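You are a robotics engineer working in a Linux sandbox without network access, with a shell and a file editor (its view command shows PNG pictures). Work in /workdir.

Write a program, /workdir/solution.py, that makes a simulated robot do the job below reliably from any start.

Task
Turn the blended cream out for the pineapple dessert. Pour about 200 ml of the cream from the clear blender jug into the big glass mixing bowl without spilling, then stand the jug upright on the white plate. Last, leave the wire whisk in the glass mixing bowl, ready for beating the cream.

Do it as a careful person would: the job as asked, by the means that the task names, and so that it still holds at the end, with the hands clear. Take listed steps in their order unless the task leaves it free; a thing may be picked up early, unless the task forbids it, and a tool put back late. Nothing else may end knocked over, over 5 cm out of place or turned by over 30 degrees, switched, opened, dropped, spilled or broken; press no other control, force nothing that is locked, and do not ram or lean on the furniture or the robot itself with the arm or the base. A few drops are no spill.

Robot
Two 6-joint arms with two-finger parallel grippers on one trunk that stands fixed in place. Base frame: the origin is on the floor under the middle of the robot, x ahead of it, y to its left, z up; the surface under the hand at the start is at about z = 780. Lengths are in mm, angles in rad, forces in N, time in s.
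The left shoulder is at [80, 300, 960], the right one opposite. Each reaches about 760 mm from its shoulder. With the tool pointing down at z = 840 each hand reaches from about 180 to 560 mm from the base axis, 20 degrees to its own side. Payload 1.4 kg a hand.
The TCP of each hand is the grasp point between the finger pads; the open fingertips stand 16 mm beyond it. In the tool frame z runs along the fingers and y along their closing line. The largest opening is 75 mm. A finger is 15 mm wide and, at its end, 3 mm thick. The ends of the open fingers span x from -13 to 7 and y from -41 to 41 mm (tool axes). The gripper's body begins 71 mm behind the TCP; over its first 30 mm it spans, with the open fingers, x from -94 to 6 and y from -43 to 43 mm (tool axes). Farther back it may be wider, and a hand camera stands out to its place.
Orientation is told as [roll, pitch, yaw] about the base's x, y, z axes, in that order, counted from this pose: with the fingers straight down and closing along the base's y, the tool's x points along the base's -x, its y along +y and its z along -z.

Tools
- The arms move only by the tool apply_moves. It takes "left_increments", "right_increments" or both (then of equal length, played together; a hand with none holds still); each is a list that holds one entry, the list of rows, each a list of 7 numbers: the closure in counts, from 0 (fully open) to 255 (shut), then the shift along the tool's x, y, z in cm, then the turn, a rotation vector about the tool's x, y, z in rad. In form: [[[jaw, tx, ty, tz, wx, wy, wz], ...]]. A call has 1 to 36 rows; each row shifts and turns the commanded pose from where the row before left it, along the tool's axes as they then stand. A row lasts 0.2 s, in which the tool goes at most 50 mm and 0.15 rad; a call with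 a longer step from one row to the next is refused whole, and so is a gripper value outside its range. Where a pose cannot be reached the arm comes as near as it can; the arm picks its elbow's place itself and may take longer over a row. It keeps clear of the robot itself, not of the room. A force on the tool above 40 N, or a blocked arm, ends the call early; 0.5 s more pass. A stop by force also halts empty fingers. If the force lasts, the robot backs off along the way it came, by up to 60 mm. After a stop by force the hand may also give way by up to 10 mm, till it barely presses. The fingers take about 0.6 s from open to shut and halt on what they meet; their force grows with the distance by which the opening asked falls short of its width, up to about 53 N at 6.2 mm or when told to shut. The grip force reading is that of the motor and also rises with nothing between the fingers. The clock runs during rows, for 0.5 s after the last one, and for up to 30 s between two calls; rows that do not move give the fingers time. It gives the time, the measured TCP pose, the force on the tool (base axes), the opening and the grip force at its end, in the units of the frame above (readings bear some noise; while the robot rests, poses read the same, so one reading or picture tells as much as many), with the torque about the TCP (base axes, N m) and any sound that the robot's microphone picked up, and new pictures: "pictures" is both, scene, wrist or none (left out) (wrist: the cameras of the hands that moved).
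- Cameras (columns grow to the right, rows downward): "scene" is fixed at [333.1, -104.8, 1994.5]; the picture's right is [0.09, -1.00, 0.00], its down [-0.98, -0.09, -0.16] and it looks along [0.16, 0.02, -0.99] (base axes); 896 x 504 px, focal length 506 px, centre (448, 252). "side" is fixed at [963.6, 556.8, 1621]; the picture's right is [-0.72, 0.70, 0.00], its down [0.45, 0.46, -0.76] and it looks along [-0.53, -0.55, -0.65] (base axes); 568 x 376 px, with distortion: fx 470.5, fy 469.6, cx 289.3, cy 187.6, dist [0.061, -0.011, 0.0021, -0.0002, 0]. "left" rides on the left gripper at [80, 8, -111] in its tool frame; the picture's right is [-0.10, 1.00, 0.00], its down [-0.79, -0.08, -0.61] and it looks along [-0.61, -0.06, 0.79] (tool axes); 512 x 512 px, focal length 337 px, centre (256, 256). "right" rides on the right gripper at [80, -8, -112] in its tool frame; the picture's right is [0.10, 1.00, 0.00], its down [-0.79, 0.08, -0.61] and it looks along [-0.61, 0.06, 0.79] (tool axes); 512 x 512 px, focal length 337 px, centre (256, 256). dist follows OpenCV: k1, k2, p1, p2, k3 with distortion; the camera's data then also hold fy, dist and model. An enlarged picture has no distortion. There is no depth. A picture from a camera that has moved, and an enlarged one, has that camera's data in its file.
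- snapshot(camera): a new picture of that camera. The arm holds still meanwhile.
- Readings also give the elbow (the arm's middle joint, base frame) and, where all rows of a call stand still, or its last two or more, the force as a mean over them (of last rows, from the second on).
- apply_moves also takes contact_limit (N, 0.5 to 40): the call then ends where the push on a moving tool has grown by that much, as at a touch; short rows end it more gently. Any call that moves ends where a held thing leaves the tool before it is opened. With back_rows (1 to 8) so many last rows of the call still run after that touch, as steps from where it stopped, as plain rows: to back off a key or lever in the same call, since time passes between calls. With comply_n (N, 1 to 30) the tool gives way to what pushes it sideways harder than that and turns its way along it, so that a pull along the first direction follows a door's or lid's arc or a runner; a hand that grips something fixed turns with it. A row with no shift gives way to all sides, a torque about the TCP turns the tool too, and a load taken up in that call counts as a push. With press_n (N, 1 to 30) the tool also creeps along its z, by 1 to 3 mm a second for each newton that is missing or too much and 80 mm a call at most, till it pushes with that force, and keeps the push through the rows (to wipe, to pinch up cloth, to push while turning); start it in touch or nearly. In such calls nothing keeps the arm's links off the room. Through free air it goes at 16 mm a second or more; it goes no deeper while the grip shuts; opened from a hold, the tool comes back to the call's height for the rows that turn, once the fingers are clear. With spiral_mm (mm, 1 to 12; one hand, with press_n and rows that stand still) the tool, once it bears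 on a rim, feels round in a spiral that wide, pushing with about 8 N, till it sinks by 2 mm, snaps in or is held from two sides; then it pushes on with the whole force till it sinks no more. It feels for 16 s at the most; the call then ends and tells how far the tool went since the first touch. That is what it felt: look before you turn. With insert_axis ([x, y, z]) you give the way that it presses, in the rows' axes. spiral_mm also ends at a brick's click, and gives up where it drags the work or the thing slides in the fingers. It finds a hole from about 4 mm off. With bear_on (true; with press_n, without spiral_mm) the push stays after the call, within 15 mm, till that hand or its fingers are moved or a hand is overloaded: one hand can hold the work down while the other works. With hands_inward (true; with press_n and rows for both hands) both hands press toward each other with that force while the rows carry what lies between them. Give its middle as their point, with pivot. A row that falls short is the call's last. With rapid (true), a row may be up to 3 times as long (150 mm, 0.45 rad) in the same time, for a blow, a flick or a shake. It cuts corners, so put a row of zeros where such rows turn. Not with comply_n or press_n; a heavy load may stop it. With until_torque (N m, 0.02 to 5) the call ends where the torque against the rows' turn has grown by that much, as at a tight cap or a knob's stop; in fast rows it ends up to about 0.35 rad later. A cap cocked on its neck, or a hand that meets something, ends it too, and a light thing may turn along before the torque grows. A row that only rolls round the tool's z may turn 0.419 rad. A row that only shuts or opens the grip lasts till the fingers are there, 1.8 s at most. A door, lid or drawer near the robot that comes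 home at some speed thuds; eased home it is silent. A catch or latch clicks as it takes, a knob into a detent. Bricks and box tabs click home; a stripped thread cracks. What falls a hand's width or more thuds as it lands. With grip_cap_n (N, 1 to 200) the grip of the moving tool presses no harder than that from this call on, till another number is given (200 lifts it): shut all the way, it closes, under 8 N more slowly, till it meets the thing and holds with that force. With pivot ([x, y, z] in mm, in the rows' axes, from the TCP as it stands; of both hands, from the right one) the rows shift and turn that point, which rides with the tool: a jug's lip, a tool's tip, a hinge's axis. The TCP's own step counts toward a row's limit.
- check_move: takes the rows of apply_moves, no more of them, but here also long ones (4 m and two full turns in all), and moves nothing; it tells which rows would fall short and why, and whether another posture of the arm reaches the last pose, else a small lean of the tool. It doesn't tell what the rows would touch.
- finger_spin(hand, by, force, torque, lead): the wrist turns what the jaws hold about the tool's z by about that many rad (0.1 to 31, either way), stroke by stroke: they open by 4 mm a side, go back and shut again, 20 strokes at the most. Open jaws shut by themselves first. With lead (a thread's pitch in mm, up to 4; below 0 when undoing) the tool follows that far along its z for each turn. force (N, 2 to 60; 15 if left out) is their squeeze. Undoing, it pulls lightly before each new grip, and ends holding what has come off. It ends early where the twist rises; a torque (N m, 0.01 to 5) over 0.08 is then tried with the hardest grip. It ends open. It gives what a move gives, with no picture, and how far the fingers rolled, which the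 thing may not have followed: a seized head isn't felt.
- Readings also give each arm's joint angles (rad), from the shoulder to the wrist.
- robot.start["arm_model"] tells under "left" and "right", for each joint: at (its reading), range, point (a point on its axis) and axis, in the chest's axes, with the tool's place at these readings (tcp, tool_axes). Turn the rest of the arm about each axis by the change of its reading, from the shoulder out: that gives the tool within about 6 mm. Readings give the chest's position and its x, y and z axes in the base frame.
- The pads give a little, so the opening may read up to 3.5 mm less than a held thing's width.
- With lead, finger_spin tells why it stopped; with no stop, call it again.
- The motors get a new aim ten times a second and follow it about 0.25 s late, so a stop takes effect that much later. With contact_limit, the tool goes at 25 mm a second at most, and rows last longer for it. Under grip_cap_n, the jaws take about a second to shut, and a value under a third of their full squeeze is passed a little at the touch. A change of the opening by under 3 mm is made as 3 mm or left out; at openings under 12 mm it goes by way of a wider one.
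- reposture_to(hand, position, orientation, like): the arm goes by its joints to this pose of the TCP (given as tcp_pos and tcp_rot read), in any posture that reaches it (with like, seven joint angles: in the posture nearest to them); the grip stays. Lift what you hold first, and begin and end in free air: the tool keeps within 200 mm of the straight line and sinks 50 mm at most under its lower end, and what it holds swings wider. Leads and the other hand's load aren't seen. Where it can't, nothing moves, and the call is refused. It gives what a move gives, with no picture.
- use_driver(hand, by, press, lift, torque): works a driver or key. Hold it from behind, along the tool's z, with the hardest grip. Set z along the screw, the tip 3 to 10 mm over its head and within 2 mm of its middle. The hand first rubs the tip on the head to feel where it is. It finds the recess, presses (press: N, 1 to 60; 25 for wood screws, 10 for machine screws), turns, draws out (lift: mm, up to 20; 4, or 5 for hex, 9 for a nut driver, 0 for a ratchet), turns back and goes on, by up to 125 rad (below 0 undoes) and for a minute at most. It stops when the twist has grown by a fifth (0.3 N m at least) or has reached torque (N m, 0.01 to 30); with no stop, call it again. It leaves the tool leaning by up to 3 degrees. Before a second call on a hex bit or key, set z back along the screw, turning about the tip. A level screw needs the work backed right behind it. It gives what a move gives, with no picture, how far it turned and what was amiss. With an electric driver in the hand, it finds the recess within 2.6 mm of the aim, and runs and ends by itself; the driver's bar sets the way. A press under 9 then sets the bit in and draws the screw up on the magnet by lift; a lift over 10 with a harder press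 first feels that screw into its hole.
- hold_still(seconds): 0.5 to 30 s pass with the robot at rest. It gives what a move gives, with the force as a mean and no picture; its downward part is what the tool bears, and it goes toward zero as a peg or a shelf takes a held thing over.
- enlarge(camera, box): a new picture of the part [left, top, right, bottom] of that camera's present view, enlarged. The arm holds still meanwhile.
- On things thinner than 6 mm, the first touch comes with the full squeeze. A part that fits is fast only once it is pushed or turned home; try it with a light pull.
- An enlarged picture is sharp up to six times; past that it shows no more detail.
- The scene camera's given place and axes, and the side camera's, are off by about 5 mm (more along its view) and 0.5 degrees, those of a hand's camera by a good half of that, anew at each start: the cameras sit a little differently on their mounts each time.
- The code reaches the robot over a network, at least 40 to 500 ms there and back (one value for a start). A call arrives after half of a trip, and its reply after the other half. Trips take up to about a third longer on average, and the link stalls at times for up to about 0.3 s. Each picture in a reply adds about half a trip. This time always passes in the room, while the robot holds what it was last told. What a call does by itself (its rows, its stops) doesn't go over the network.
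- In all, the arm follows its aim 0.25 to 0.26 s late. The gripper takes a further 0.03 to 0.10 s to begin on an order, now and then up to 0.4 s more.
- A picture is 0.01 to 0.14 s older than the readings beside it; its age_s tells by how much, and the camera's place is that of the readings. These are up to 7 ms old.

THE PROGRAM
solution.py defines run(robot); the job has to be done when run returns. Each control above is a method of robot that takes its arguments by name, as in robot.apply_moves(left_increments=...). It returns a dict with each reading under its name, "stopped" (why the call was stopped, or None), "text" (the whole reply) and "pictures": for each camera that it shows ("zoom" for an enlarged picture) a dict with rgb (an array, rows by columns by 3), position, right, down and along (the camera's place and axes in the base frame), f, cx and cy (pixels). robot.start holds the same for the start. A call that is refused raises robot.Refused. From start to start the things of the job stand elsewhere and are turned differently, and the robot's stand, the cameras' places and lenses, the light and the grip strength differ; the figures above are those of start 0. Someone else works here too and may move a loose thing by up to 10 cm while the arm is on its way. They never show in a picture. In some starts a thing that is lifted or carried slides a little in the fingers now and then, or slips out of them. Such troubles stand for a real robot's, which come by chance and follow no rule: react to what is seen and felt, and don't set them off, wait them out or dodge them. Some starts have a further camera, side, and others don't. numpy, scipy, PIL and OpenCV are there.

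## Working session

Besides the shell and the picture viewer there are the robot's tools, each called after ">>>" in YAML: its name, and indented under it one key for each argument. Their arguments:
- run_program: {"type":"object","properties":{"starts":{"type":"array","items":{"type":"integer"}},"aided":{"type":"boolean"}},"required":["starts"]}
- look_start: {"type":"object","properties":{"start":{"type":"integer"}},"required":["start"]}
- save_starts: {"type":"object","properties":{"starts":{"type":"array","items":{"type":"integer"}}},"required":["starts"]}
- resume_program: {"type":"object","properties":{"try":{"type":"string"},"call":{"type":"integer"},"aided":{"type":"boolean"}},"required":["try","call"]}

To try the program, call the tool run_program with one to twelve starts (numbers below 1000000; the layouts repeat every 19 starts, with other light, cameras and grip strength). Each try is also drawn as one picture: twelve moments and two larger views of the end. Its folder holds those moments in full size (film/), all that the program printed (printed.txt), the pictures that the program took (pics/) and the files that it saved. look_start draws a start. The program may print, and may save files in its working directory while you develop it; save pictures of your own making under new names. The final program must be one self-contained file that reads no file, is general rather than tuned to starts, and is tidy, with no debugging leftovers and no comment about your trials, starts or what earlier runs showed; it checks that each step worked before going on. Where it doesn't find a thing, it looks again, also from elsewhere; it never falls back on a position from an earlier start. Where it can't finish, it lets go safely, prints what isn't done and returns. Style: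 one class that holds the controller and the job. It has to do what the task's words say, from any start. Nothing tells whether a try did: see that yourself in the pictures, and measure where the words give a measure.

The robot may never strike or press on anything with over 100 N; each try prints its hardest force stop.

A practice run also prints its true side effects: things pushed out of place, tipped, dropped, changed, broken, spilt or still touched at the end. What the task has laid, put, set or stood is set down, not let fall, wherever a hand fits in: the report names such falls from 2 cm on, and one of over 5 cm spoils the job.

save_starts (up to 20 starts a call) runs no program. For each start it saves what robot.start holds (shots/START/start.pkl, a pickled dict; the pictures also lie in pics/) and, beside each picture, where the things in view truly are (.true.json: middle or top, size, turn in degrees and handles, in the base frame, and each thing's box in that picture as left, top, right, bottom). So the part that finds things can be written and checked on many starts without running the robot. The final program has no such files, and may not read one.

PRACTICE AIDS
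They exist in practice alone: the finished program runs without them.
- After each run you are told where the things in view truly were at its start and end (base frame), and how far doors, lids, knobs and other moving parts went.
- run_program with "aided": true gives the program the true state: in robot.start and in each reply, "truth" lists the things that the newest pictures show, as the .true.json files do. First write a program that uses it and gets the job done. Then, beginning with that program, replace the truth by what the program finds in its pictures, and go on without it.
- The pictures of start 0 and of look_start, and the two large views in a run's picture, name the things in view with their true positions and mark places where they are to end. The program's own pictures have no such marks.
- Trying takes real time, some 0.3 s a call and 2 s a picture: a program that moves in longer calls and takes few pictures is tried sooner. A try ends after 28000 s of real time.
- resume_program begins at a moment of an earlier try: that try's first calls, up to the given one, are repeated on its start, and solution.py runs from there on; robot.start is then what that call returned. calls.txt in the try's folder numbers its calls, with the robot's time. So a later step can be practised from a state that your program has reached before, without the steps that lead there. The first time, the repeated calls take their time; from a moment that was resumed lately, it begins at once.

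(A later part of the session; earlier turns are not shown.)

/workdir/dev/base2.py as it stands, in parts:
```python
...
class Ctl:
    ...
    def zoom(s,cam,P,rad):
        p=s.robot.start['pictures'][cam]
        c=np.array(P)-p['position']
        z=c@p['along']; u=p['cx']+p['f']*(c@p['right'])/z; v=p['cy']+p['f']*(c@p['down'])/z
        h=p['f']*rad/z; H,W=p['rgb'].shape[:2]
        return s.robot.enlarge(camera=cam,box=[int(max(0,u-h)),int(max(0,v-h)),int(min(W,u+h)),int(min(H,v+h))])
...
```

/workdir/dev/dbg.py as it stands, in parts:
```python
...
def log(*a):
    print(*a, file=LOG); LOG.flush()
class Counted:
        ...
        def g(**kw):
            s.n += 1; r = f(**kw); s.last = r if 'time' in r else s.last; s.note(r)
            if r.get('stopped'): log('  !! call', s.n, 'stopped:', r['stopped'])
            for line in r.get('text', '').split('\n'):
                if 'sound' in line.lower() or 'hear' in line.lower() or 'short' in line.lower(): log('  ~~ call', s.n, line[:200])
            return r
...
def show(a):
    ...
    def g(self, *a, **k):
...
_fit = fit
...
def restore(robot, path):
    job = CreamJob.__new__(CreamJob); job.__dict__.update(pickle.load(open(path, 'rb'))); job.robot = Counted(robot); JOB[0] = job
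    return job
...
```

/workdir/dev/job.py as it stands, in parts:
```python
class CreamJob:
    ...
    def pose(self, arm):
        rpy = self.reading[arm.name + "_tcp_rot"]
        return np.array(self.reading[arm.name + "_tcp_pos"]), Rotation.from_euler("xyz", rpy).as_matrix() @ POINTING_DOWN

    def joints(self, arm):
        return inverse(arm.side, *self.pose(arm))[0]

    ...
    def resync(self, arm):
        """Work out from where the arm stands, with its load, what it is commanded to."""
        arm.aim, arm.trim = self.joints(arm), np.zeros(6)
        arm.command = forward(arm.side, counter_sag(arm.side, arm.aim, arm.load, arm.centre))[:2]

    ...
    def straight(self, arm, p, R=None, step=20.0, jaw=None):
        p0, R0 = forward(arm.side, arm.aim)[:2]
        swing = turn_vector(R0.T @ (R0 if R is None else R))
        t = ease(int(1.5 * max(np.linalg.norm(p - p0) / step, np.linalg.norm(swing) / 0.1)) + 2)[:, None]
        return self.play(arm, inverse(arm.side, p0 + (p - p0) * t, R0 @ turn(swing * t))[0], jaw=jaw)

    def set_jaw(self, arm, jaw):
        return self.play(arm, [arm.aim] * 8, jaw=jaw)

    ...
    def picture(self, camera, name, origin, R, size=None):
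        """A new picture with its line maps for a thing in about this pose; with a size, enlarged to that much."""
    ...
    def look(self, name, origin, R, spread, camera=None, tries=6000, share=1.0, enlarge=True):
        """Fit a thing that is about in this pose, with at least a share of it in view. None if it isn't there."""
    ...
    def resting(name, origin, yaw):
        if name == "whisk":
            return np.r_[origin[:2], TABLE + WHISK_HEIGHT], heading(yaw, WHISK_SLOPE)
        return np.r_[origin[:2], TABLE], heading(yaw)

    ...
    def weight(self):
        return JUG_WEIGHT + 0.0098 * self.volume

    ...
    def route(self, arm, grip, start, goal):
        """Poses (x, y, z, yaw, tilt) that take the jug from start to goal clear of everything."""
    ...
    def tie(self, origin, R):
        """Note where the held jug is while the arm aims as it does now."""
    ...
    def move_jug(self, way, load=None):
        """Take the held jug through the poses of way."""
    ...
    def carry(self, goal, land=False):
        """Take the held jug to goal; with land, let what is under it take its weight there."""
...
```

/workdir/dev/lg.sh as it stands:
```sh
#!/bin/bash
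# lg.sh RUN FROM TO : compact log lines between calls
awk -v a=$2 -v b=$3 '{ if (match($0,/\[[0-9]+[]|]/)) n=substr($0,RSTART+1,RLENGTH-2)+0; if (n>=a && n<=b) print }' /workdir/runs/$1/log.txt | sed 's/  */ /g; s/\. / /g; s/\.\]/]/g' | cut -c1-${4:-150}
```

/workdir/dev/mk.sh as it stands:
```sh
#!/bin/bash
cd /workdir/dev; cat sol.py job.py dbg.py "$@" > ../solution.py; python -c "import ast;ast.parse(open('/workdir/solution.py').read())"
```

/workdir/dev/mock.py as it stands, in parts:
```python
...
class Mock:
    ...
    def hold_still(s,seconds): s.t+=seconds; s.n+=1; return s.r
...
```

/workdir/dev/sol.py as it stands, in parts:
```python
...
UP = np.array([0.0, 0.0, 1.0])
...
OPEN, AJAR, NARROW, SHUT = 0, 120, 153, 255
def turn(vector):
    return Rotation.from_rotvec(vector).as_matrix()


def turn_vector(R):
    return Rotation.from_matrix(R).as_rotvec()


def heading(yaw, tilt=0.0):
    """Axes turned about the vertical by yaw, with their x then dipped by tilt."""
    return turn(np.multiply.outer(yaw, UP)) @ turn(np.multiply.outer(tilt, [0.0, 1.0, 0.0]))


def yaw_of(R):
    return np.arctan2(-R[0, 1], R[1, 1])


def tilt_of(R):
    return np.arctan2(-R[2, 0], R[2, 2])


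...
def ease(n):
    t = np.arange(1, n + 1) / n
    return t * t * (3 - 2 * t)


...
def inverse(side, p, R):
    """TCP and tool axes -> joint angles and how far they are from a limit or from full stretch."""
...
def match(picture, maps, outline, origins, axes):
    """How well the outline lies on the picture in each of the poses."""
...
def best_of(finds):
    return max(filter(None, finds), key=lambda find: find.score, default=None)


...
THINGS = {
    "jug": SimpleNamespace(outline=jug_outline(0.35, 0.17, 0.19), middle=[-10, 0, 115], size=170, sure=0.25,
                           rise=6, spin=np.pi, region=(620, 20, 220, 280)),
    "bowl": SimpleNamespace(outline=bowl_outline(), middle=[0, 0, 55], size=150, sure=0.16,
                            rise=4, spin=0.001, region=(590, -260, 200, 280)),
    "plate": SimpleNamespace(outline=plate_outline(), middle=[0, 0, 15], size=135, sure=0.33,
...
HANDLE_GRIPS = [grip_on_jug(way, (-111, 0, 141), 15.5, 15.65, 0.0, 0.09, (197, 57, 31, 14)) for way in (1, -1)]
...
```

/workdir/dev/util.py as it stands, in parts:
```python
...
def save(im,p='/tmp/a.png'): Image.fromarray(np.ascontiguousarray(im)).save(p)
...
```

```bash
cd /workdir/dev; sed 's/  */ /g' ../runs/045_start58/log.txt | cut -c1-170; ls ../runs/045_start58/pics | grep png | tr '\n' ' '
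```

```text
OBS start pose [415 -192 893 y-55.0 t58.8] q [0.07, -0.24, 2.22, -0.08, -0.02, 0.8] rot [1.119, -0.726, -1.202] grip 53.3 T [0.03, -0.04, 0.05]
[1] fit jug scene (415 -193 892 y-54.7 t58.8 s0.7) 0.388 d [ 1. -0. 0.] [-0. 0. 0.6]
 [415 -192 897 y-55.0 t58.8]
 [415 -192 907 y-55.0 t58.8]
 [415 -192 917 y-55.0 t58.8]
 [415 -192 921 y-55.0 t58.8]
 [415 -189 921 y-54.9 t58.4]
 [417 -181 919 y-54.5 t57.3]
 [419 -169 914 y-53.9 t55.5]
 [422 -152 909 y-53.1 t53.2]
 [426 -132 906 y-52.1 t50.4]
 [430 -108 904 y-51.0 t47.1]
 [435 -83 904 y-49.8 t43.5]
 [440 -55 906 y-48.5 t39.7]
 [445 -26 908 y-47.1 t35.6]
 [450 4 907 y-45.7 t31.5]
 [456 34 904 y-44.3 t27.3]
 [461 64 900 y-42.9 t23.1]
 [467 93 896 y-41.5 t19.1]
 [472 121 891 y-40.2 t15.2]
 [477 147 886 y-39.0 t11.7]
 [481 170 877 y-37.9 t8.4]
 [484 191 868 y-36.9 t5.6]
 [488 207 859 y-36.1 t3.3]
 [490 220 852 y-35.5 t1.5]
 [491 228 845 y-35.1 t0.4]
 [492 231 845 y-35.0 t0.0]
 [492 231 841 y-35.0 t0.0]
 [492 231 831 y-35.0 t0.0]
 [492 231 821 y-35.0 t0.0]
 [492 231 817 y-35.0 t0.0]
[3] right at [ 479. -224. 1092.] err [-0. -1. -3.] [-0.9 0.4 0.4] lag 59 gap 15.2 F [-1.1, -0.5, -6.9]
OBS part pose [417 -181 919 y-54.5 t57.3] q [0.13, -0.25, 2.13, 0.01, -0.07, 0.79] rot [1.122, -0.756, -1.19] grip 53.1 T [0.04, -0.08, 0.07]
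[4] fit jug scene (414 -182 917 y-54.0 t57.1 s0.3) 0.397 d [ 1. -2. -2.] [-0.3 -0.2 0.5]
[6] right at [ 470. -53. 1089.] err [-2. -2. -2.] [-1.1 0.2 0.5] lag 57 gap 15.2 F [-4.2, -3.9, -7.5]
OBS part pose [440 -55 906 y-48.5 t39.7] q [0.69, -0.04, 2.08, -0.3, -0.57, 0.59] rot [1.271, -1.053, -1.197] grip 52.6 T [0.12, 0.13, 0.1]
[7] fit jug scene (427 -54 899 y-43.9 t40.2 s0.2) 0.392 d [ -2. -9. -11.] [-2.8 0.5 3.6]
[9] right at [ 445. 172. 1062.] err [-1. -2. 1.] [-1.1 -0.2 0.6] lag 51 gap 14.8 F [-4.0, -8.3, -5.3]
OBS part pose [472 121 891 y-40.2 t15.2] q [1.09, 0.62, 1.6, -0.81, -0.82, 0.03] rot [2.194, -1.384, -1.929] grip 52.8 T [0.3, 0.26, 0.08]
[10] fit jug scene (435 119 874 y-34.7 t21.1 s-6.9) 0.494 d [-21. -25. -23.] [-8.3 5.5 3. ]
[12] right at [ 431. 296. 1003.] err [ 3. -3. 11.] [-0.4 -0.5 -0.5] lag 50 gap 14.8 F [-6.1, -14.7, -3.0]
OBS part pose [491 228 845 y-35.1 t0.4] q [1.2, 1.21, 0.91, -0.93, -0.79, -0.33] rot [-2.941, -1.302, -2.983] grip 53.4 T [0.34, 0.4, -0.08]
[13] fit jug scene (462 219 826 y-32.6 t7.1 s-7.8) 0.452 d [-19. -24. -19.] [-8. 6.5 2. ]
[15] right at [430. 300. 974.] err [ 2. -2. 11.] [-0.7 -0.4 -0.3] lag 50 gap 14.8 F [-3.5, -9.5, -3.6]
OBS part pose [492 231 817 y-35.0 t0.0] q [1.2, 1.29, 0.87, -0.97, -0.79, -0.34] rot [-2.904, -1.3, -3.014] grip 53.1 T [0.33, 0.29, -0.07]
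[16] fit jug scene (462 221 798 y-31.4 t6.8 s-8.3) 0.443 d [-19. -25. -19.] [-8.5 6.5 3.1]
[18] fit jug scene (463 225 799 y-32.9 t6.9 s-8.1) 0.433 d [-20. -21. -18.] [-8.2 6.7 1.6]
[19] right at [428. 300. 988.] err [-3. 0. 16.] [ 0.7 -0.9 0. ] lag 47 gap 14.8 F [-0.2, 3.0, -6.1]
OBS fixed pose [492 231 817 y-32.9 t0.0] q [1.2, 1.44, 0.72, -1.22, -0.7, -0.5] rot [-3.018, -1.101, -2.892] grip 53.1 T [0.42, 0.31, -0.04]
[20] fit jug scene (433 219 803 y-32.2 t11.4 s-11.7) 0.445 d [-43. -42. -14.] [-11.8 11.3 -0.4]
132_zoom.png 133_zoom.png 134_right.png 137_zoom.png 138_right.png 140_zoom.png 141_right.png 143_zoom.png 144_right.png 147_zoom.png 148_right.png 150_zoom.png 151_right.png 152_zoom.png 154_zoom.png 155_right.png 
```

```bash
cd /workdir/runs/045_start58/pics; python - <<'E'
from PIL import Image, ImageDraw
fs='133_zoom 140_zoom 143_zoom 154_zoom 134_right 141_right 144_right 155_right'.split()
W=Image.new('RGB',(1600,700))
for k,f in enumerate(fs):
    i=Image.open(f+'.png').convert('RGB')
    if k<4: i=i.crop((200,0,760,504))
    i.thumbnail((400,360 if k<4 else 340)); ImageDraw.Draw(i).text((3,3),f,fill=(255,0,0)); W.paste(i,(400*(k%4),360*(k//4)))
W.save('/tmp/a.png')
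E
cd /workdir/dev; ./lg.sh 044_start58 40 58 150 | grep -v 'fit \(bowl\|whisk\|plate\)'
```

```text
 [40|72s] take_jug right STEEP_GRIPS0
 [40|72s] reach_for right STEEP_GRIPS0
 [42] fit jug side (643 -48 778 y-5.2 t0.5 s-0.1) 0.441 d [-1 -1 -2] [-0.1 0.5 -0.1]
 [44] fit near jug right (637 -38 784 y-8.9 t0.8 s2.0) 0.286 d [-8 9 4] [ 2 0.7 -3.8]
 [44] fit near jug right (638 -39 784 y-9.4 t0.7 s1.9) 0.270 d [ 1 -1 0] [-0.1 -0.1 -0.4]
 [45] right at [523 -76 979] err [ 1 -1 -3] [ 0.1 0.2 -0.1] lag 3 gap 40.0 F [3.8, -1.2, 0.8]
 [46] fit near jug right (639 -40 783 y-8.3 t1.0 s0.7) 0.261 d [ 1 -1 -1] [-1.2 0.3 1.1]
 [47] right at [525 -57 958] err [-3 -1 6] [ 0.1 -0.1 -0.1] lag 5 gap 40.0 F [-2.7, -1.9, 1.1]
 [48] right at [530 -36 930] err [-0 0 1] [-0.1 -0.1 0.1] lag 4 gap 40.0 F [-4.8, -2.2, 1.6]
 [49] right at [533 -20 924] err [-0 -1 -1] [-0.1 -0.1 0 ] lag 4 gap 40.0 F [-3.3, -2.6, 1.7]
 reach_for -> True
 [50] right at [537 -20 926] err [ 5 -2 2] [-0.1 -1.9 -0.6] lag 7 gap 14.8 F [-3.9, -2.1, 0.3]
 [51] fit jug scene (639 -47 781 y-5.8 t1.2 s-0.1) 0.485 d [-5 -1 1] [-0.1 1.2 -0.7]
 fetch_jug -> [415 -193 899 y-55.0 t57.3]
 [51|104s] carry [415 -193 899 y-55.0 t57.3]
 [52] right at [ 464 -227 1085] err [ 2 0 10] [-1.8 -2.7 0.1] lag 37 gap 15.2 F [-0.9, 0.7, -3.6]
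 [53] fit jug scene (381 -188 917 y-40.2 t61.5 s-4.2) 0.138 d [-28 -26 -10] [-14.8 3.7 3.9]
 [54] fit jug side (379 -191 917 y-49.2 t64.7 s-2.9) 0.136 d [-28 -28 -10] [-6.5 7.2 0.3]
 [55] fit jug scene (389 -180 915 y-21.8 t59.7 s12.8) 0.392 d [-27 -13 -13] [-21.7 6 27.9]
 [56|113s] scan bowl side [561.37, -402.07, 780.0] 120 120
 scan -> (561 -402 782 y0.0 t0.6 s-0.2) 0.260
 [58|113s] pour_to -0.96 1.35
```

View /tmp/a.png

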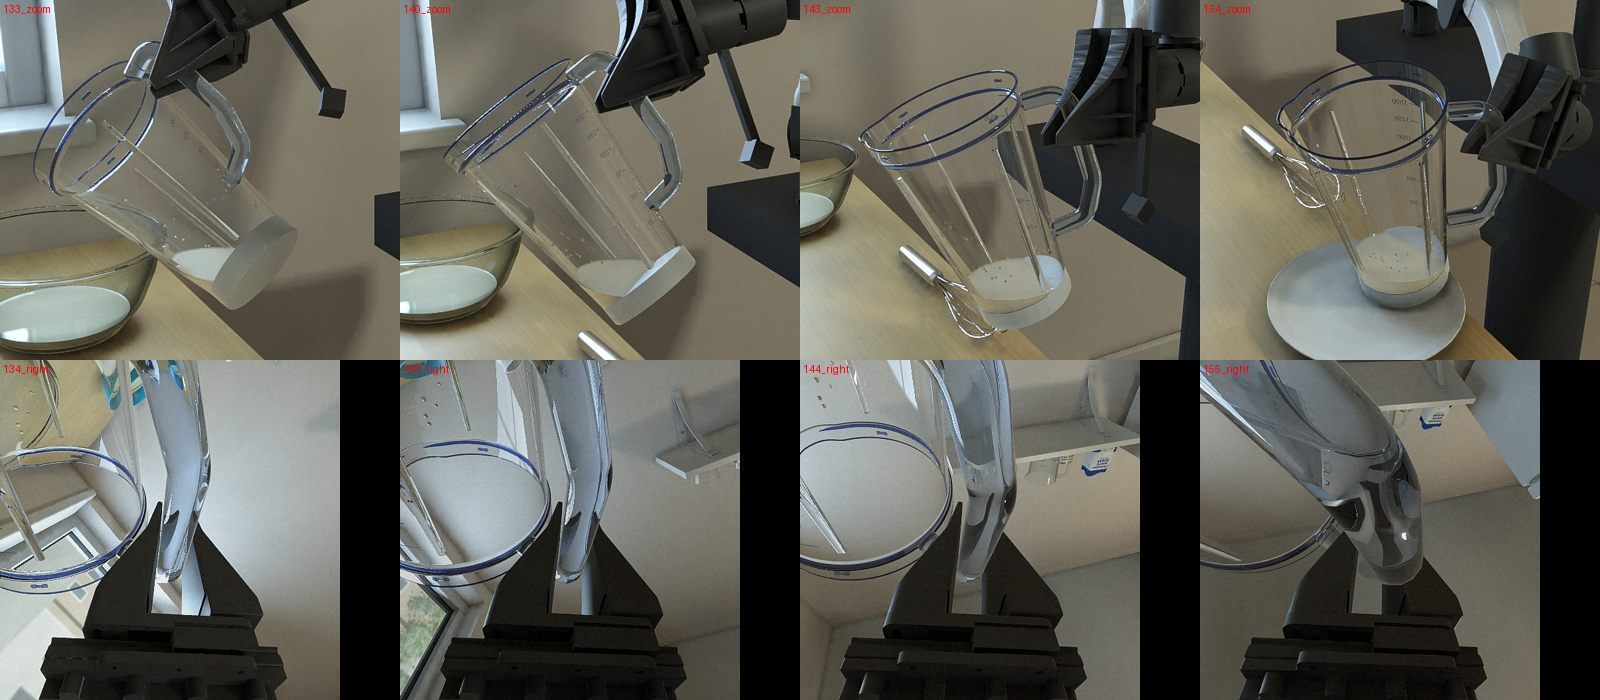

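```bash
cd /workdir/dev; cat > f4.py <<'E'
@guarded
def run(robot):
    j=restore(robot,'/workdir/runs/044_start2017/ck_pour_cream.pkl')
    j.reading=robot.start
    r=j.arms['right']; r.jaw=AJAR; r.load=0.0; j.resync(r)
    arm=j.arms['left']; arm.jaw=SHUT; j.resync(arm)
    arm.command=(arm.command[0]-[2,2,7],arm.command[1])
    j.seen['jug']=j.resting('jug',np.array([529.,106,780]),np.radians(90.2))
    j.hold=hold=SimpleNamespace(arm=arm,nominal=HANDLE_GRIPS[1],standing=True,score=0.43)
    j.tie(*j.seen['jug'])
    def obs(tag):
        log('OBS',tag,'pose',show(hold.pose),'grip',j.reading[arm.name+'_grasp_force'],'t',j.reading['time'])
        j.look('jug',hold.origin,hold.R,[20,20,20,0.12,0.12,0.12],'scene',tries=20000,share=0.3)
        j.robot.snapshot(camera=arm.name)
    obs('start')
    goal=np.array([530,302,817,np.radians(105),0])
    way=j.route(arm,hold.grip,hold.pose,goal)
    shares=np.ones(len(way))
    way, shares = np.vstack([[hold.pose] * 3, way]), np.r_[0.3, 0.6, 0.85, shares]
    for k in np.array_split(np.arange(len(way)),7):
        j.move_jug(way[k],shares[k]*j.weight()); obs('part')
E
./mk.sh f4.py
```

```text
(no output)
```

>>> resume_program:
  try: "044_start2017"
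  call: 161

```text
start 2017: the program ran to its end; ended at 356 s after 23 calls; force stops 0; side effects: jug is still touched; picture: runs/046_start2017/film.png
truly, at the start (base frame, mm): blender jug middle [618.0, -21.0, 891.0], turned -1.0 degrees; glass mixing bowl middle [627.0, -265.0, 830.0], turned -2.0 degrees; side plate middle [533.0, 309.0, 790.0], turned -178.0 degrees; whisk middle [441.0, -139.0, 807.0], turned -98.0 degrees; blender lid middle [765.0, 450.0, 792.0], turned -70.0 degrees; drinking glass middle [808.0, -240.0, 826.0], turned -90.0 degrees; teaspoon middle [792.0, 174.0, 834.0], turned -75.0 degrees; small black cup middle [798.0, 145.0, 808.0], turned -90.0 degrees
truly, at the end (base frame, mm): blender jug middle [572.0, 279.0, 912.0], turned 75.0 degrees; glass mixing bowl middle [627.0, -265.0, 830.0], turned -2.0 degrees; side plate middle [533.0, 309.0, 790.0], turned -178.0 degrees; whisk middle [441.0, -139.0, 807.0], turned -98.0 degrees; teaspoon middle [792.0, 174.0, 834.0], turned -75.0 degrees; small black cup middle [798.0, 145.0, 808.0], turned -90.0 degrees; blender lid middle [765.0, 450.0, 792.0], turned -70.0 degrees; blender speed dial middle [807.0, -41.0, 857.0], turned to 0.0 degrees (shut 0.0, open 135.0); pineapple piece middle [899.0, 213.0, 814.0], turned 79.0 degrees; pineapple piece middle [910.0, 193.0, 815.0], turned 48.0 degrees; pineapple piece middle [909.0, 238.0, 814.0], turned 32.0 degrees; pineapple piece middle [908.0, 201.0, 806.0], turned 66.0 degrees; pineapple piece middle [917.0, 218.0, 814.0], turned 66.0 degrees; pulse button middle [813.0, -46.0, 818.0], slid to -0.0 (shut 0.0, open 3.0); pineapple piece middle [927.0, 237.0, 821.0], turned -87.0 degrees; pineapple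 piece middle [924.0, 217.0, 805.0], turned 92.0 degrees
truly, parts that move: blender speed dial turns from 0 (shut) to 135 (open) degrees: 0 at the start, 0 to 0 on the way, 0 at the end; pulse button slides from 0 (shut) to 3 (open) mm: -0 at the start, -0 to -0 on the way, -0 at the end
```

```bash
cd /workdir/dev; sed 's/  */ /g' ../runs/046_start2017/log.txt | cut -c1-150; cd ../runs/046_start2017/pics; python - <<'E'
from PIL import Image, ImageDraw
import glob
z=sorted(glob.glob('*zoom.png'))[-8:]; l=sorted(glob.glob('*left.png'))[-8:]
idx=[0,2,3,4,7]
W=Image.new('RGB',(1600,640))
for k,n in enumerate(idx):
    i=Image.open(z[n]).convert('RGB').crop((200,0,720,504)); i.thumbnail((320,320)); ImageDraw.Draw(i).text((3,3),z[n],fill=(255,0,0)); W.paste(i,(320*k,0))
    i=Image.open(l[n]).convert('RGB'); i.thumbnail((320,320)); W.paste(i,(320*k,320))
W.save('/tmp/a.png')
E
```

```text
OBS start pose [529 106 780 y90.2 t-0.0] grip 53.8 t 330.1
[1] fit jug scene (530 107 785 y89.9 t1.2 s0.8) 0.440 d [ 1. -1. 5.] [ 0.8 1.2 -0.3]
[3] left at [548. 5. 941.] err [1. 2. 1.] [-0.2 -0.1 0.2] lag 44 gap 14.8 F [-1.3, 1.3, -4.8]
OBS part pose [529 106 784 y90.2 t0.0] grip 54.0 t 333.6
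[4] fit jug scene (529 105 785 y90.5 t2.0 s1.1) 0.441 d [-1. -0. 1.] [1.1 2. 0.3]
[6] left at [550. 7. 975.] err [ 3. 4. -5.] [-0.6 0.8 0.2] lag 51 gap 15.1 F [0.1, -0.5, -8.0]
OBS part pose [529 106 824 y90.2 t0.0] grip 54.8 t 337.2
[7] fit jug scene (522 106 811 y83.5 t3.9 s10.0) 0.445 d [ -0. 7. -13.] [10.2 3.3 -6.4]
[9] left at [557. 28. 996.] err [ 6. 2. -0.] [-1.7 -0. 0.1] lag 45 gap 15.1 F [5.2, -5.7, -6.5]
OBS part pose [529 129 840 y91.9 t0.0] grip 54.0 t 340.6
[10] fit jug scene (528 122 830 y85.3 t4.8 s9.1) 0.440 d [ -7. 2. -10.] [ 9.4 4.3 -6.3]
[12] left at [ 568. 106. 1004.] err [ 6. 4. -4.] [-1.4 0.5 0.3] lag 49 gap 15.1 F [4.8, -2.8, -6.2]
OBS part pose [530 204 852 y97.6 t0.0] grip 54.5 t 344.2
[13] fit jug scene (527 199 840 y90.8 t4.5 s9.7) 0.424 d [ -4. 3. -12.] [10. 3.9 -6.4]
[15] left at [ 579. 185. 1001.] err [ 6. 5. -7.] [-0.4 1. 0.4] lag 54 gap 15.6 F [3.9, -2.1, -6.8]
OBS part pose [530 279 852 y103.3 t0.0] grip 54.3 t 347.7
[16] fit jug scene (525 312 844 y88.7 t-17.3 s13.4) 0.125 d [33. -3. -8.] [ 11. -18.8 -16.4]
[18] left at [580. 208. 995.] err [ 4. 3. -5.] [-1. 1. -0.2] lag 52 gap 15.6 F [2.3, -1.1, -5.1]
OBS part pose [530 302 844 y105.0 t0.0] grip 54.0 t 351.1
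[19] fit jug scene (511 321 850 y104.2 t-8.1 s0.8) 0.092 d [23. 13. 6.] [ 0.7 -8.2 -0.8]
[21] left at [582. 208. 990.] err [ 6. 4. 16.] [-1.2 -2.1 0.3] lag 30 gap 15.6 F [0.6, -1.2, -0.2]
OBS part pose [530 302 817 y105.0 t0.0] grip 54.3 t 354.4
[22] fit jug scene (566 282 795 y103.1 t0.7 s3.4) 0.125 d [-29. -29. -22.] [ 3.5 0.6 -1.9]
```

View /tmp/a.png

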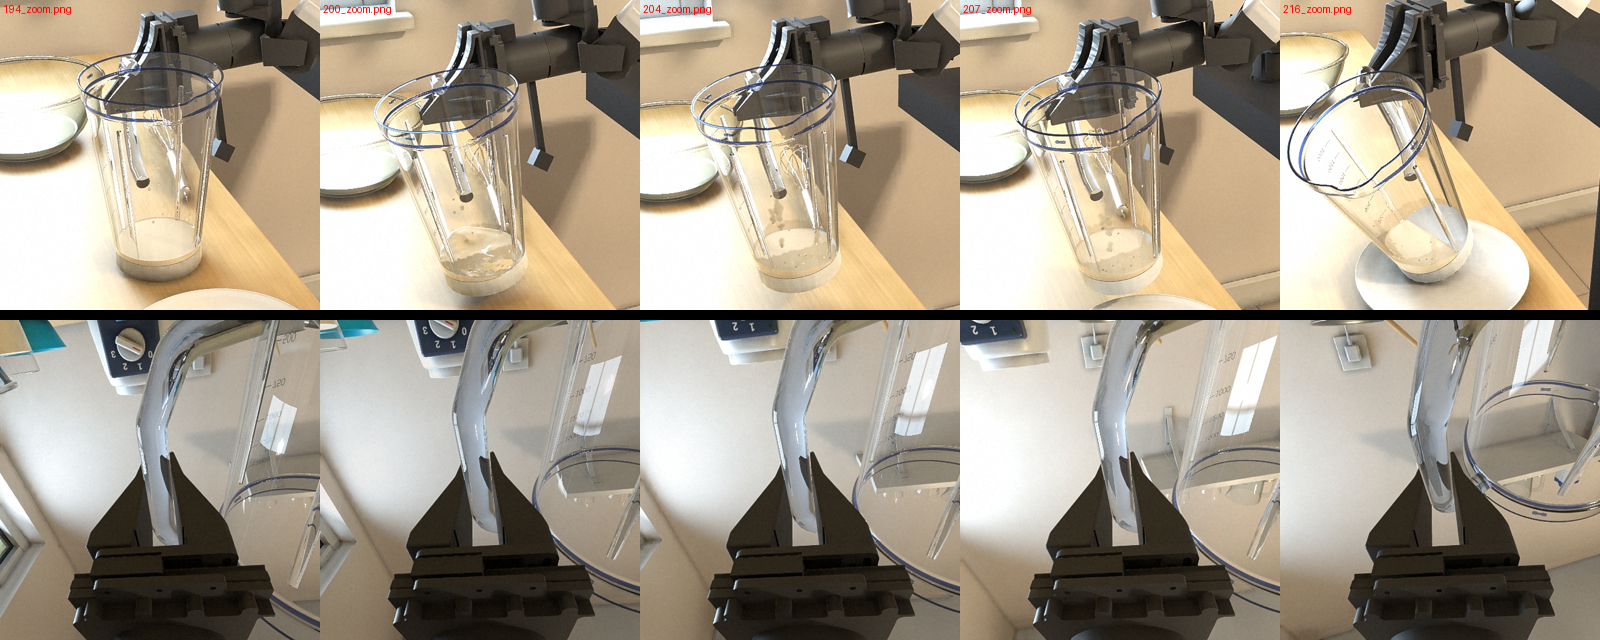

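```bash
cd /workdir/dev; cat > f4h.py <<'E'
def relative(j, guess=None):
    """jug in the hand by the hand's camera"""
    hold=j.hold; arm=hold.arm; g=hold.nominal
    p,A=j.pose(arm); R0=A@g.axes.T
    pic=j.picture(arm.name,'near jug',p-R0@g.point,R0)
    n=20000
    gate,swing,slide=j.rng.uniform([-0.9,-0.8,-25],[0.9,0.8,55],(n,3)).T
    R=turn(swing[:,None]*A[:,1])@R0@heading(gate)
    o=p-R@g.point-slide[:,None]*R[:,:,2]+j.rng.normal(size=(n,1))*8*A[:,2]
    ol=THINGS['near jug'].outline
    v=np.concatenate([match(pic,pic['maps'][0],ol,o[k:k+500],R[k:k+500]) for k in range(0,n,500)])
    f=best_of(_fit(pic,ol,o[k],R[k],[6,6,6,.05,.05,.05],j.rng,1000,1) for k in np.argsort(-v)[:6])
    r=np.degrees(turn_vector(R0.T@f.R)); pt=f.R.T@(p-f.origin)
    log('      HAND rel rot',np.round(r,1),'tcp in jug',np.round(pt),'%.2f'%f.score)
def obs(j,tag):
    hold=j.hold
    j.look('jug',hold.origin,hold.R,[20,20,20,0.15,0.15,0.15],'scene',tries=20000,share=0.3)
    relative(j)
def setup(robot, pre):
    j=restore(robot,'/workdir/runs/044_start2017/ck_pour_cream.pkl')
    j.reading=robot.start
    r=j.arms['right']; r.jaw=AJAR; r.load=0.0; j.resync(r)
    arm=j.arms['left']; arm.jaw=AJAR
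    p,R=j.pose(arm); p=p-[-2,-4,4]; R=turn(-np.radians([-0.5,-0.7,-0.7]))@R
    arm.aim=inverse(arm.side,p,R)[0]; arm.trim=np.zeros(6); arm.command=(p+[2,0,-2],R)
    j.hold=None
    if pre:
        j.set_jaw(arm,NARROW)
        h=p-8*R[:,2]; T=turn(-np.radians(pre)*UP)
        j.straight(arm,h+T@(p-h),T@R,step=4)
    j.set_jaw(arm,SHUT)
    arm.aim,arm.trim=j.joints(arm),np.zeros(6)
    j.seen['jug']=j.resting('jug',np.array([529.,106,780]),np.radians(90.2))
    j.hold=hold=SimpleNamespace(arm=arm,nominal=HANDLE_GRIPS[1],standing=True,score=0.43)
    f=j.look('jug',*j.seen['jug'],[10,10,6,.01,.01,.1],share=.5)
    j.tie(*j.resting('jug',f.origin,yaw_of(f.R)))
    return j
def trial(robot, pre, rounds=2):
    j=setup(robot,pre); hold=j.hold
    relative(j)
    a=hold.pose+[0,0,70,0,0]; b=np.array([530,302,852,np.radians(105),0])
    way=np.vstack([[hold.pose]*3,hold.pose+(a-hold.pose)*ease(7)[:,None]])
    j.move_jug(way,np.r_[.3,.6,.85,np.ones(7)]*j.weight()); obs(j,'lift')
    for goal in [b,a]*rounds:
        j.move_jug(hold.pose+(goal-hold.pose)*ease(15)[:,None]); obs(j,'move')
E
cat > f4.py <<'E'
@guarded
def run(robot): trial(robot,8)
E
./mk.sh f4h.py f4.py
```

```text
(no output)
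```

>>> resume_program:
  try: "044_start2017"
  call: 159

```text
start 2017: the program ran to its end; ended at 371 s after 20 calls; force stops 0; side effects: jug is still touched; picture: runs/047_start2017/film.png
truly, at the start (base frame, mm): blender jug middle [618.0, -21.0, 891.0], turned -1.0 degrees; glass mixing bowl middle [627.0, -265.0, 830.0], turned -2.0 degrees; side plate middle [533.0, 309.0, 790.0], turned -178.0 degrees; whisk middle [441.0, -139.0, 807.0], turned -98.0 degrees; blender lid middle [765.0, 450.0, 792.0], turned -70.0 degrees; drinking glass middle [808.0, -240.0, 826.0], turned -90.0 degrees; teaspoon middle [792.0, 174.0, 834.0], turned -75.0 degrees; small black cup middle [798.0, 145.0, 808.0], turned -90.0 degrees
truly, at the end (base frame, mm): blender jug middle [562.0, 83.0, 938.0], turned 61.0 degrees; glass mixing bowl middle [627.0, -265.0, 830.0], turned -2.0 degrees; side plate middle [533.0, 309.0, 790.0], turned -178.0 degrees; whisk middle [441.0, -139.0, 807.0], turned -98.0 degrees; blender speed dial middle [807.0, -41.0, 857.0], turned to 0.0 degrees (shut 0.0, open 135.0); pulse button middle [813.0, -46.0, 818.0], slid to -0.0 (shut 0.0, open 3.0); teaspoon middle [792.0, 174.0, 834.0], turned -75.0 degrees; small black cup middle [798.0, 145.0, 808.0], turned -90.0 degrees; blender base middle [895.0, -41.0, 857.0], turned -90.0 degrees; drinking glass middle [808.0, -240.0, 826.0], turned -90.0 degrees
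truly, parts that move: blender speed dial turns from 0 (shut) to 135 (open) degrees: 0 at the start, 0 to 0 on the way, 0 at the end; pulse button slides from 0 (shut) to 3 (open) mm: -0 at the start, -0 to -0 on the way, -0 at the end
```

```bash
cd /workdir/dev; cat > last.sh <<'E'
#!/bin/bash
sed 's/  */ /g; s/\. / /g; s/\.\]/]/g' /workdir/runs/$(ls /workdir/runs | tail -1)/log.txt | cut -c1-${1:-130}
E
chmod +x last.sh; ./last.sh
```

```text
[1] left at [544 -2 933] err [-2 -3 4] [-0.5 -0.6 -0.7] lag 5 gap 29.6 F [-2.6, 0.9, -0.3]
[2] left at [543 -7 924] err [-3 -7 -5] [ 0.2 0.2 -1 ] lag 9 gap 29.4 F [3.8, -6.0, -3.5]
[3] left at [545 -0 928] err [-1 -0 -1] [ 2.1 -0.4 0.1] lag 2 gap 14.8 F [1.0, -2.3, -2.0]
[4] fit jug scene (529 103 785 y89.5 t1.5 s1.1) 0.417 d [-3 -0 5] [ 1.1 1.5 -0.7]
 HAND rel rot [-4.4 2.5 7.8] tcp in jug [-111 1 136] 0.17
[6] left at [545 2 997] err [ 0 2 -1] [ 0.9 -0.9 0.2] lag 55 gap 15.1 F [0.4, -0.2, -10.3]
[7] fit jug scene (531 108 839 y86.6 t1.0 s3.6) 0.441 d [ 5 -2 -11] [ 3.7 0.9 -2.9]
 HAND rel rot [2.1 3.1 4 ] tcp in jug [-112 -9 150] 0.18
[9] left at [ 577 202 1001] err [ 2 -2 1] [ 1.1 -0.3 -0.4] lag 54 gap 15.9 F [4.5, -2.6, -5.8]
[10] fit jug scene (511 355 871 y102.8 t-25.4 s4.3) 0.152 d [56 5 19] [ 3.7 -25.5 -3.1]
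 HAND rel rot [ 41.2 3.3 -10.7] tcp in jug [-109 -4 140] 0.15
[12] left at [ 544 3 1007] err [-1 3 9] [ 0.3 -1.1 -0.2] lag 45 gap 15.9 F [-3.8, 2.9, -4.8]
[13] fit jug scene (496 133 866 y83.9 t-17.1 s14.3) 0.194 d [30 34 16] [ 13.4 -17.7 -7.7]
 HAND rel rot [ 35.1 8.7 -16 ] tcp in jug [-110 -7 143] 0.16
[15] left at [576 202 999] err [ 1 -2 -1] [ 1 0.1 -0.5] lag 56 gap 15.9 F [4.2, -3.1, -10.4]
[16] fit jug scene (506 354 870 y103.8 t-26.0 s4.7) 0.143 d [56 10 18] [ 4.4 -26.1 -2.2]
 HAND rel rot [ 45 7.3 -11.3] tcp in jug [-110 -6 117] 0.15
[18] left at [ 543 3 1007] err [-2 3 9] [ 0.1 -1.2 -0.1] lag 45 gap 15.9 F [-4.3, 4.1, -5.9]
[19] fit jug scene (495 128 864 y83.2 t-16.8 s14.3) 0.192 d [25 35 14] [ 13.3 -17.5 -8.4]
 HAND rel rot [41.8 3.1 -9.9] tcp in jug [-109 -3 140] 0.15
```

```bash
cd /workdir/dev; cat > f4.py <<'E'
@guarded
def run(robot):
    j=setup(robot,0); hold=j.hold
    relative(j)
    a=hold.pose+[0,0,70,0,0]; b=np.array([530,302,852,np.radians(105),0])
    way=np.vstack([[hold.pose]*3,hold.pose+(a-hold.pose)*ease(28)[:,None]])
    j.move_jug(way,np.r_[.3,.6,.85,np.ones(28)]*j.weight()); obs(j,'lift')
    j.robot.hold_still(seconds=10); obs(j,'still')
    for t in (0.2,0.4,0.6,0.8,1.0):
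        goal=a+(b-a)*t
        j.move_jug(hold.pose+(goal-hold.pose)*ease(14)[:,None]); obs(j,'move')
E
./mk.sh f4h.py f4.py
```

```text
(no output)
```

>>> resume_program:
  try: "044_start2017"
  call: 159

```text
start 2017: the program ran to its end; ended at 388 s after 24 calls; force stops 0; side effects: jug is still touched; picture: runs/048_start2017/film.png
truly, at the start (base frame, mm): blender jug middle [618.0, -21.0, 891.0], turned -1.0 degrees; glass mixing bowl middle [627.0, -265.0, 830.0], turned -2.0 degrees; side plate middle [533.0, 309.0, 790.0], turned -178.0 degrees; whisk middle [441.0, -139.0, 807.0], turned -98.0 degrees; blender lid middle [765.0, 450.0, 792.0], turned -70.0 degrees; drinking glass middle [808.0, -240.0, 826.0], turned -90.0 degrees; teaspoon middle [792.0, 174.0, 834.0], turned -75.0 degrees; small black cup middle [798.0, 145.0, 808.0], turned -90.0 degrees
truly, at the end (base frame, mm): blender jug middle [542.0, 281.0, 964.0], turned 105.0 degrees; glass mixing bowl middle [627.0, -265.0, 830.0], turned -2.0 degrees; side plate middle [533.0, 309.0, 790.0], turned -178.0 degrees; whisk middle [441.0, -139.0, 807.0], turned -98.0 degrees; teaspoon middle [792.0, 174.0, 834.0], turned -75.0 degrees; small black cup middle [798.0, 145.0, 808.0], turned -90.0 degrees; blender speed dial middle [807.0, -41.0, 857.0], turned to 0.0 degrees (shut 0.0, open 135.0); pineapple piece middle [899.0, 213.0, 814.0], turned 79.0 degrees; blender lid middle [765.0, 450.0, 792.0], turned -70.0 degrees; pineapple piece middle [910.0, 193.0, 815.0], turned 48.0 degrees; pineapple piece middle [909.0, 238.0, 814.0], turned 32.0 degrees; pineapple piece middle [908.0, 201.0, 806.0], turned 66.0 degrees; pulse button middle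 [813.0, -46.0, 818.0], slid to -0.0 (shut 0.0, open 3.0); pineapple piece middle [917.0, 218.0, 814.0], turned 66.0 degrees; pineapple piece middle [927.0, 237.0, 821.0], turned -87.0 degrees; pineapple piece middle [924.0, 217.0, 805.0], turned 92.0 degrees
truly, parts that move: blender speed dial turns from 0 (shut) to 135 (open) degrees: 0 at the start, 0 to 0 on the way, 0 at the end; pulse button slides from 0 (shut) to 3 (open) mm: -0 at the start, -0 to -0 on the way, -0 at the end
```

```bash
cd /workdir/dev; ./last.sh
```

```text
[1] left at [544 3 937] err [-1 2 7] [ 1.9 -1 0.1] lag 8 gap 14.8 F [-3.5, 1.3, 1.3]
[2] fit jug scene (530 107 785 y89.3 t1.2 s0.8) 0.428 d [ 1 -1 5] [ 0.8 1.2 -0.9]
 HAND rel rot [ 0.5 3.5 -1.7] tcp in jug [-111 -13 144] 0.19
[4] left at [ 544 4 1001] err [-1 1 -6] [ 1 -0.1 0 ] lag 52 gap 14.8 F [-4.5, 3.2, -7.6]
[5] fit jug scene (528 106 847 y89.1 t1.2 s1.0) 0.429 d [-1 1 -3] [ 1 1.2 -0.2]
 HAND rel rot [0.1 2.8 0.6] tcp in jug [-111 -8 146] 0.20
[8] fit jug scene (529 104 848 y89.3 t1.3 s0.9) 0.437 d [-3 1 -2] [0.9 1.3 0.1]
 HAND rel rot [ 0.1 4.3 -1.6] tcp in jug [-110 -12 141] 0.20
[10] left at [ 551 41 1007] err [ 0 -2 -0] [ 0.9 -0.3 -0.4] lag 45 gap 14.8 F [4.8, -4.0, -6.0]
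[11] fit jug scene (531 140 852 y91.5 t1.6 s0.8) 0.435 d [-7 -1 2] [ 0.8 1.6 -1 ]
 HAND rel rot [ 0.3 4.2 -1.4] tcp in jug [-111 -12 144] 0.21
[13] left at [ 557 81 1009] err [ 0 -1 2] [ 0.5 -0.5 -0.3] lag 43 gap 14.8 F [3.6, -1.8, -6.0]
[14] fit jug scene (533 179 855 y94.4 t1.9 s0.5) 0.419 d [-7 -2 4] [ 0.6 1.9 -1.1]
 HAND rel rot [0.9 1.7 1.7] tcp in jug [-110 -1 145] 0.16
[16] left at [ 564 120 1011] err [ 1 -2 3] [ 0.5 -0.6 -0.5] lag 42 gap 14.8 F [4.5, -3.7, -6.7]
[17] fit jug scene (534 218 857 y96.8 t1.9 s0.4) 0.405 d [-6 -3 6] [ 0.5 1.9 -1.9]
 HAND rel rot [ 0.7 3.1 -0.6] tcp in jug [-111 -9 144] 0.19
[19] left at [ 570 162 1011] err [ 1 -1 2] [ 0.6 -0.4 -0.5] lag 43 gap 14.8 F [4.1, -2.6, -6.4]
[20] fit jug scene (534 259 857 y100.8 t1.7 s0.6) 0.395 d [-5 -3 5] [ 0.6 1.7 -1.1]
 HAND rel rot [1.4 1.8 1.2] tcp in jug [-111 -3 145] 0.19
[22] left at [ 576 202 1013] err [ 2 -1 4] [ 0.6 -0.6 -0.5] lag 42 gap 14.8 F [4.6, -2.4, -5.6]
[23] fit jug scene (534 296 858 y103.9 t1.7 s0.6) 0.385 d [-7 -3 6] [ 0.6 1.7 -1 ]
 HAND rel rot [ 0.3 4.6 -1.7] tcp in jug [-111 -12 143] 0.19
```

```bash
cd /workdir/dev; ./lg.sh 044_start1005 162 168 130; cat > f4.py <<'E'
@guarded
def run(robot):
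    j=restore(robot,'/workdir/runs/044_start1005/ck_pour_cream.pkl')
    j.reading=robot.start
    r=j.arms['right']; r.jaw=AJAR; r.load=0.0; j.resync(r)
    arm=j.arms['left']; arm.jaw=SHUT; j.resync(arm)
    p,A=j.pose(arm); g=min(HANDLE_GRIPS,key=lambda g: abs(tilt_of(A@g.axes.T))+abs((A@g.axes.T)[2,1])+(0 if (A@g.axes.T)[1,0]>0 else 1))
    R=A@g.axes.T
    j.hold=hold=SimpleNamespace(arm=arm,nominal=g,standing=True,score=0.43)
    f=j.look('jug',*j.resting('jug',p-R@g.point,yaw_of(R)),[14,14,6,.01,.01,.1],share=.5)
    j.tie(*j.resting('jug',f.origin,yaw_of(f.R)))
    relative(j)
    a=hold.pose+[0,0,70,0,0]; b=a+[-50,190,0,0.25,0]
    way=np.vstack([[hold.pose]*3,hold.pose+(a-hold.pose)*ease(7)[:,None]])
    j.move_jug(way,np.r_[.3,.6,.85,np.ones(7)]*j.weight()); obs(j,'lift')
    for n,goal in zip((21,21,15,15,11,11,8,8),[b,a]*4):
        log('rows',n); j.move_jug(hold.pose+(goal-hold.pose)*ease(n)[:,None]); obs(j,'move')
E
./mk.sh f4h.py f4.py
```

```text
 [162] left at [626 4 934] err [ 1 -2 6] [-2.2 -0.7 -0.6] lag 11 gap 16.2 F [-2.5, 2.2, 0.7]
 [163] left at [626 6 931] err [ 1 -0 3] [-0.6 -0.3 -0.3] lag 8 gap 30.0 F [-3.2, 1.8, 0.5]
 [164] left at [634 4 928] err [ 0 -1 3] [-0.4 -0.2 -0.2] lag 8 gap 30.0 F [-3.8, 2.6, 1.4]
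 [165] left at [634 1 932] err [ 1 -3 7] [-2.3 -0.7 -0.5] lag 12 gap 15.5 F [-3.7, 1.7, 1.3]
 [166] fit jug scene (603 -101 780 y-101.6 t0.8 s-0.2) 0.431 d [12 1 0] [-0.2 0.8 -1.2]
 fetch_jug -> [479 309 817 y-105.0 t-0.0]
 [166|374s] set_down [479 309 817 y-105.0 t-0.0] plate
 [166|374s] carry [479 309 817 y-105.0 t-0.0]
 [167] left at [517 408 979] err [ 0 -1 10] [ 0.1 -1 -0 ] lag 28 gap 14.9 F [0.0, -1.2, -0.5]
 [168] fit jug scene (480 310 831 y-104.0 t0.4 s1.2) 0.433 d [-1 1 14] [1.2 0.5 1 ]
```

>>> resume_program:
  try: "044_start1005"
  call: 166

```text
start 1005: the program ran to its end; ended at 376 s after 2 calls; force stops 0; side effects: jug is still touched; picture: runs/049_start1005/film.png
truly, at the start (base frame, mm): blender jug middle [659.0, 84.0, 891.0], turned -88.0 degrees; glass mixing bowl middle [592.0, -338.0, 830.0], turned -141.0 degrees; side plate middle [482.0, 307.0, 790.0], turned -3.0 degrees; whisk middle [429.0, 12.0, 807.0], turned 93.0 degrees; teaspoon middle [792.0, 224.0, 834.0], turned -75.0 degrees; small black cup middle [798.0, 195.0, 808.0], turned -90.0 degrees; filler cap middle [765.0, 500.0, 801.0], turned -70.0 degrees; blender lid middle [765.0, 500.0, 792.0], turned -70.0 degrees; drinking glass middle [808.0, -190.0, 826.0], turned -90.0 degrees
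truly, at the end (base frame, mm): blender jug middle [609.0, -82.0, 892.0], turned -102.0 degrees; glass mixing bowl middle [592.0, -338.0, 830.0], turned -141.0 degrees; side plate middle [482.0, 307.0, 790.0], turned -3.0 degrees; whisk middle [429.0, 12.0, 807.0], turned 93.0 degrees; blender speed dial middle [807.0, 9.0, 857.0], turned to 0.0 degrees (shut 0.0, open 135.0); pulse button middle [813.0, 4.0, 818.0], slid to -0.0 (shut 0.0, open 3.0); blender base middle [895.0, 9.0, 857.0], turned -90.0 degrees; small black cup middle [798.0, 195.0, 808.0], turned -90.0 degrees; drinking glass middle [808.0, -190.0, 826.0], turned -90.0 degrees; teaspoon middle [792.0, 224.0, 834.0], turned -75.0 degrees; pineapple piece middle [910.0, 243.0, 815.0], turned 48.0 degrees; pineapple piece middle [932.0, 215.0, 799.0], turned 39.0 degrees; pineapple piece middle [908.0, 251.0, 806.0], turned 66.0 degrees; pineapple piece middle [899.0, 263.0, 814.0], turned 79.0 degrees; pineapple piece middle [905.0, 251.0, 797.0], turned 75.0 degrees; pineapple piece middle [923.0, 243.0, 797.0], turned -27.0 degrees
truly, parts that move: blender speed dial turns from 0 (shut) to 135 (open) degrees: 0 at the start, 0 to 0 on the way, 0 at the end; pulse button slides from 0 (shut) to 3 (open) mm: -0 at the start, -0 to -0 on the way, -0 at the end
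EXC
```

```bash
cd /workdir/dev; ./last.sh | grep -v 'left at'
```

```text
[1] fit jug scene (664 102 782 y86.9 t0.2 s-0.0) 0.070 d [ -9 -10 2] [-0 0.2 8.9]
[2] fit jug side (644 114 778 y79.9 t-0.5 s-0.4) 0.090 d [-2 12 -2] [-0.4 -0.5 1.9]
Traceback (most recent call last):
 File "solution.py", line 1426, in run
 try: f(robot)
 ~^^^^^^^
 File "solution.py", line 1491, in run
 j.tie(*j.resting('jug',f.origin,yaw_of(f.R)))
 ^^^^^^^^
AttributeError: 'NoneType' object has no attribute 'origin'
```

```bash
cd /workdir/dev; sed -i 's/\[1,0\]>0 else 1/[1,0]<0 else 1/' f4.py; ./mk.sh f4h.py f4.py
```

```text
(no output)
```

>>> resume_program:
  try: "044_start1005"
  call: 166

```text
start 1005: the program ran to its end; ended at 382 s after 3 calls; force stops 0; side effects: jug is still touched; picture: runs/050_start1005/film.png
truly, at the start (base frame, mm): blender jug middle [659.0, 84.0, 891.0], turned -88.0 degrees; glass mixing bowl middle [592.0, -338.0, 830.0], turned -141.0 degrees; side plate middle [482.0, 307.0, 790.0], turned -3.0 degrees; whisk middle [429.0, 12.0, 807.0], turned 93.0 degrees; teaspoon middle [792.0, 224.0, 834.0], turned -75.0 degrees; small black cup middle [798.0, 195.0, 808.0], turned -90.0 degrees; filler cap middle [765.0, 500.0, 801.0], turned -70.0 degrees; blender lid middle [765.0, 500.0, 792.0], turned -70.0 degrees; drinking glass middle [808.0, -190.0, 826.0], turned -90.0 degrees
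truly, at the end (base frame, mm): blender jug middle [599.0, -69.0, 900.0], turned -103.0 degrees; glass mixing bowl middle [592.0, -338.0, 830.0], turned -141.0 degrees; side plate middle [482.0, 307.0, 790.0], turned -3.0 degrees; whisk middle [429.0, 12.0, 807.0], turned 93.0 degrees; blender speed dial middle [807.0, 9.0, 857.0], turned to 0.0 degrees (shut 0.0, open 135.0); pulse button middle [813.0, 4.0, 818.0], slid to -0.0 (shut 0.0, open 3.0); blender base middle [895.0, 9.0, 857.0], turned -90.0 degrees; small black cup middle [798.0, 195.0, 808.0], turned -90.0 degrees; teaspoon middle [792.0, 224.0, 834.0], turned -75.0 degrees; drinking glass middle [808.0, -190.0, 826.0], turned -90.0 degrees; pineapple piece middle [932.0, 215.0, 799.0], turned 39.0 degrees; pineapple piece middle [899.0, 263.0, 814.0], turned 79.0 degrees; pineapple piece middle [963.0, 209.0, 797.0], turned 111.0 degrees; pineapple piece middle [941.0, 256.0, 823.0], turned 39.0 degrees; pineapple piece middle [909.0, 288.0, 814.0], turned 32.0 degrees; pineapple piece middle [947.0, 241.0, 797.0], turned 74.0 degrees
truly, parts that move: blender speed dial turns from 0 (shut) to 135 (open) degrees: 0 at the start, 0 to 0 on the way, 0 at the end; pulse button slides from 0 (shut) to 3 (open) mm: -0 at the start, -0 to -0 on the way, -0 at the end
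EXC
```

```bash
cd /workdir/dev; ./last.sh | grep -v 'left at'
```

```text
[1] fit jug scene (602 -100 781 y-101.7 t0.8 s-0.4) 0.432 d [-1 -8 1] [-0.4 0.8 0.3]
 HAND rel rot [ 4.1 -0.6 36.5] tcp in jug [-103 17 144] 0.16
 !! call 3 stopped: stopped in row 10 (left hand): the arm was blocked; the commanded pose is now the measured one
Traceback (most recent call last):
 File "solution.py", line 1426, in run
 try: f(robot)
 ~^^^^^^^
 File "solution.py", line 1495, in run
 j.move_jug(way,np.r_[.3,.6,.85,np.ones(7)]*j.weight()); obs(j,'lift')
 ~~~~~~~~~~^^^^^^^^^^^^^^^^^^^^^^^^^^^^^^^^^^^^^^^^^^^^
 File "solution.py", line 983, in move_jug
 raise RuntimeError("the arm with the jug was stopped")
RuntimeError: the arm with the jug was stopped
```

```bash
cd /workdir/dev; python - <<'E'
s=open('f4.py').read()
i=s.index("    a=hold.pose+[0,0,70")
s=s[:i]+'''    a=np.array([479,309,860,np.radians(-105),0]); b=a+[30,-190,0,0.1,0]
    j.carry(a); obs(j,'lift')
    for n,goal in zip((21,21,15,15,11,11,8,8),[b,a]*4):
        log('rows',n); j.move_jug(hold.pose+(goal-hold.pose)*ease(n)[:,None]); obs(j,'move')
'''
open('f4.py','w').write(s)
E
./mk.sh f4h.py f4.py
```

```text
(no output)
```

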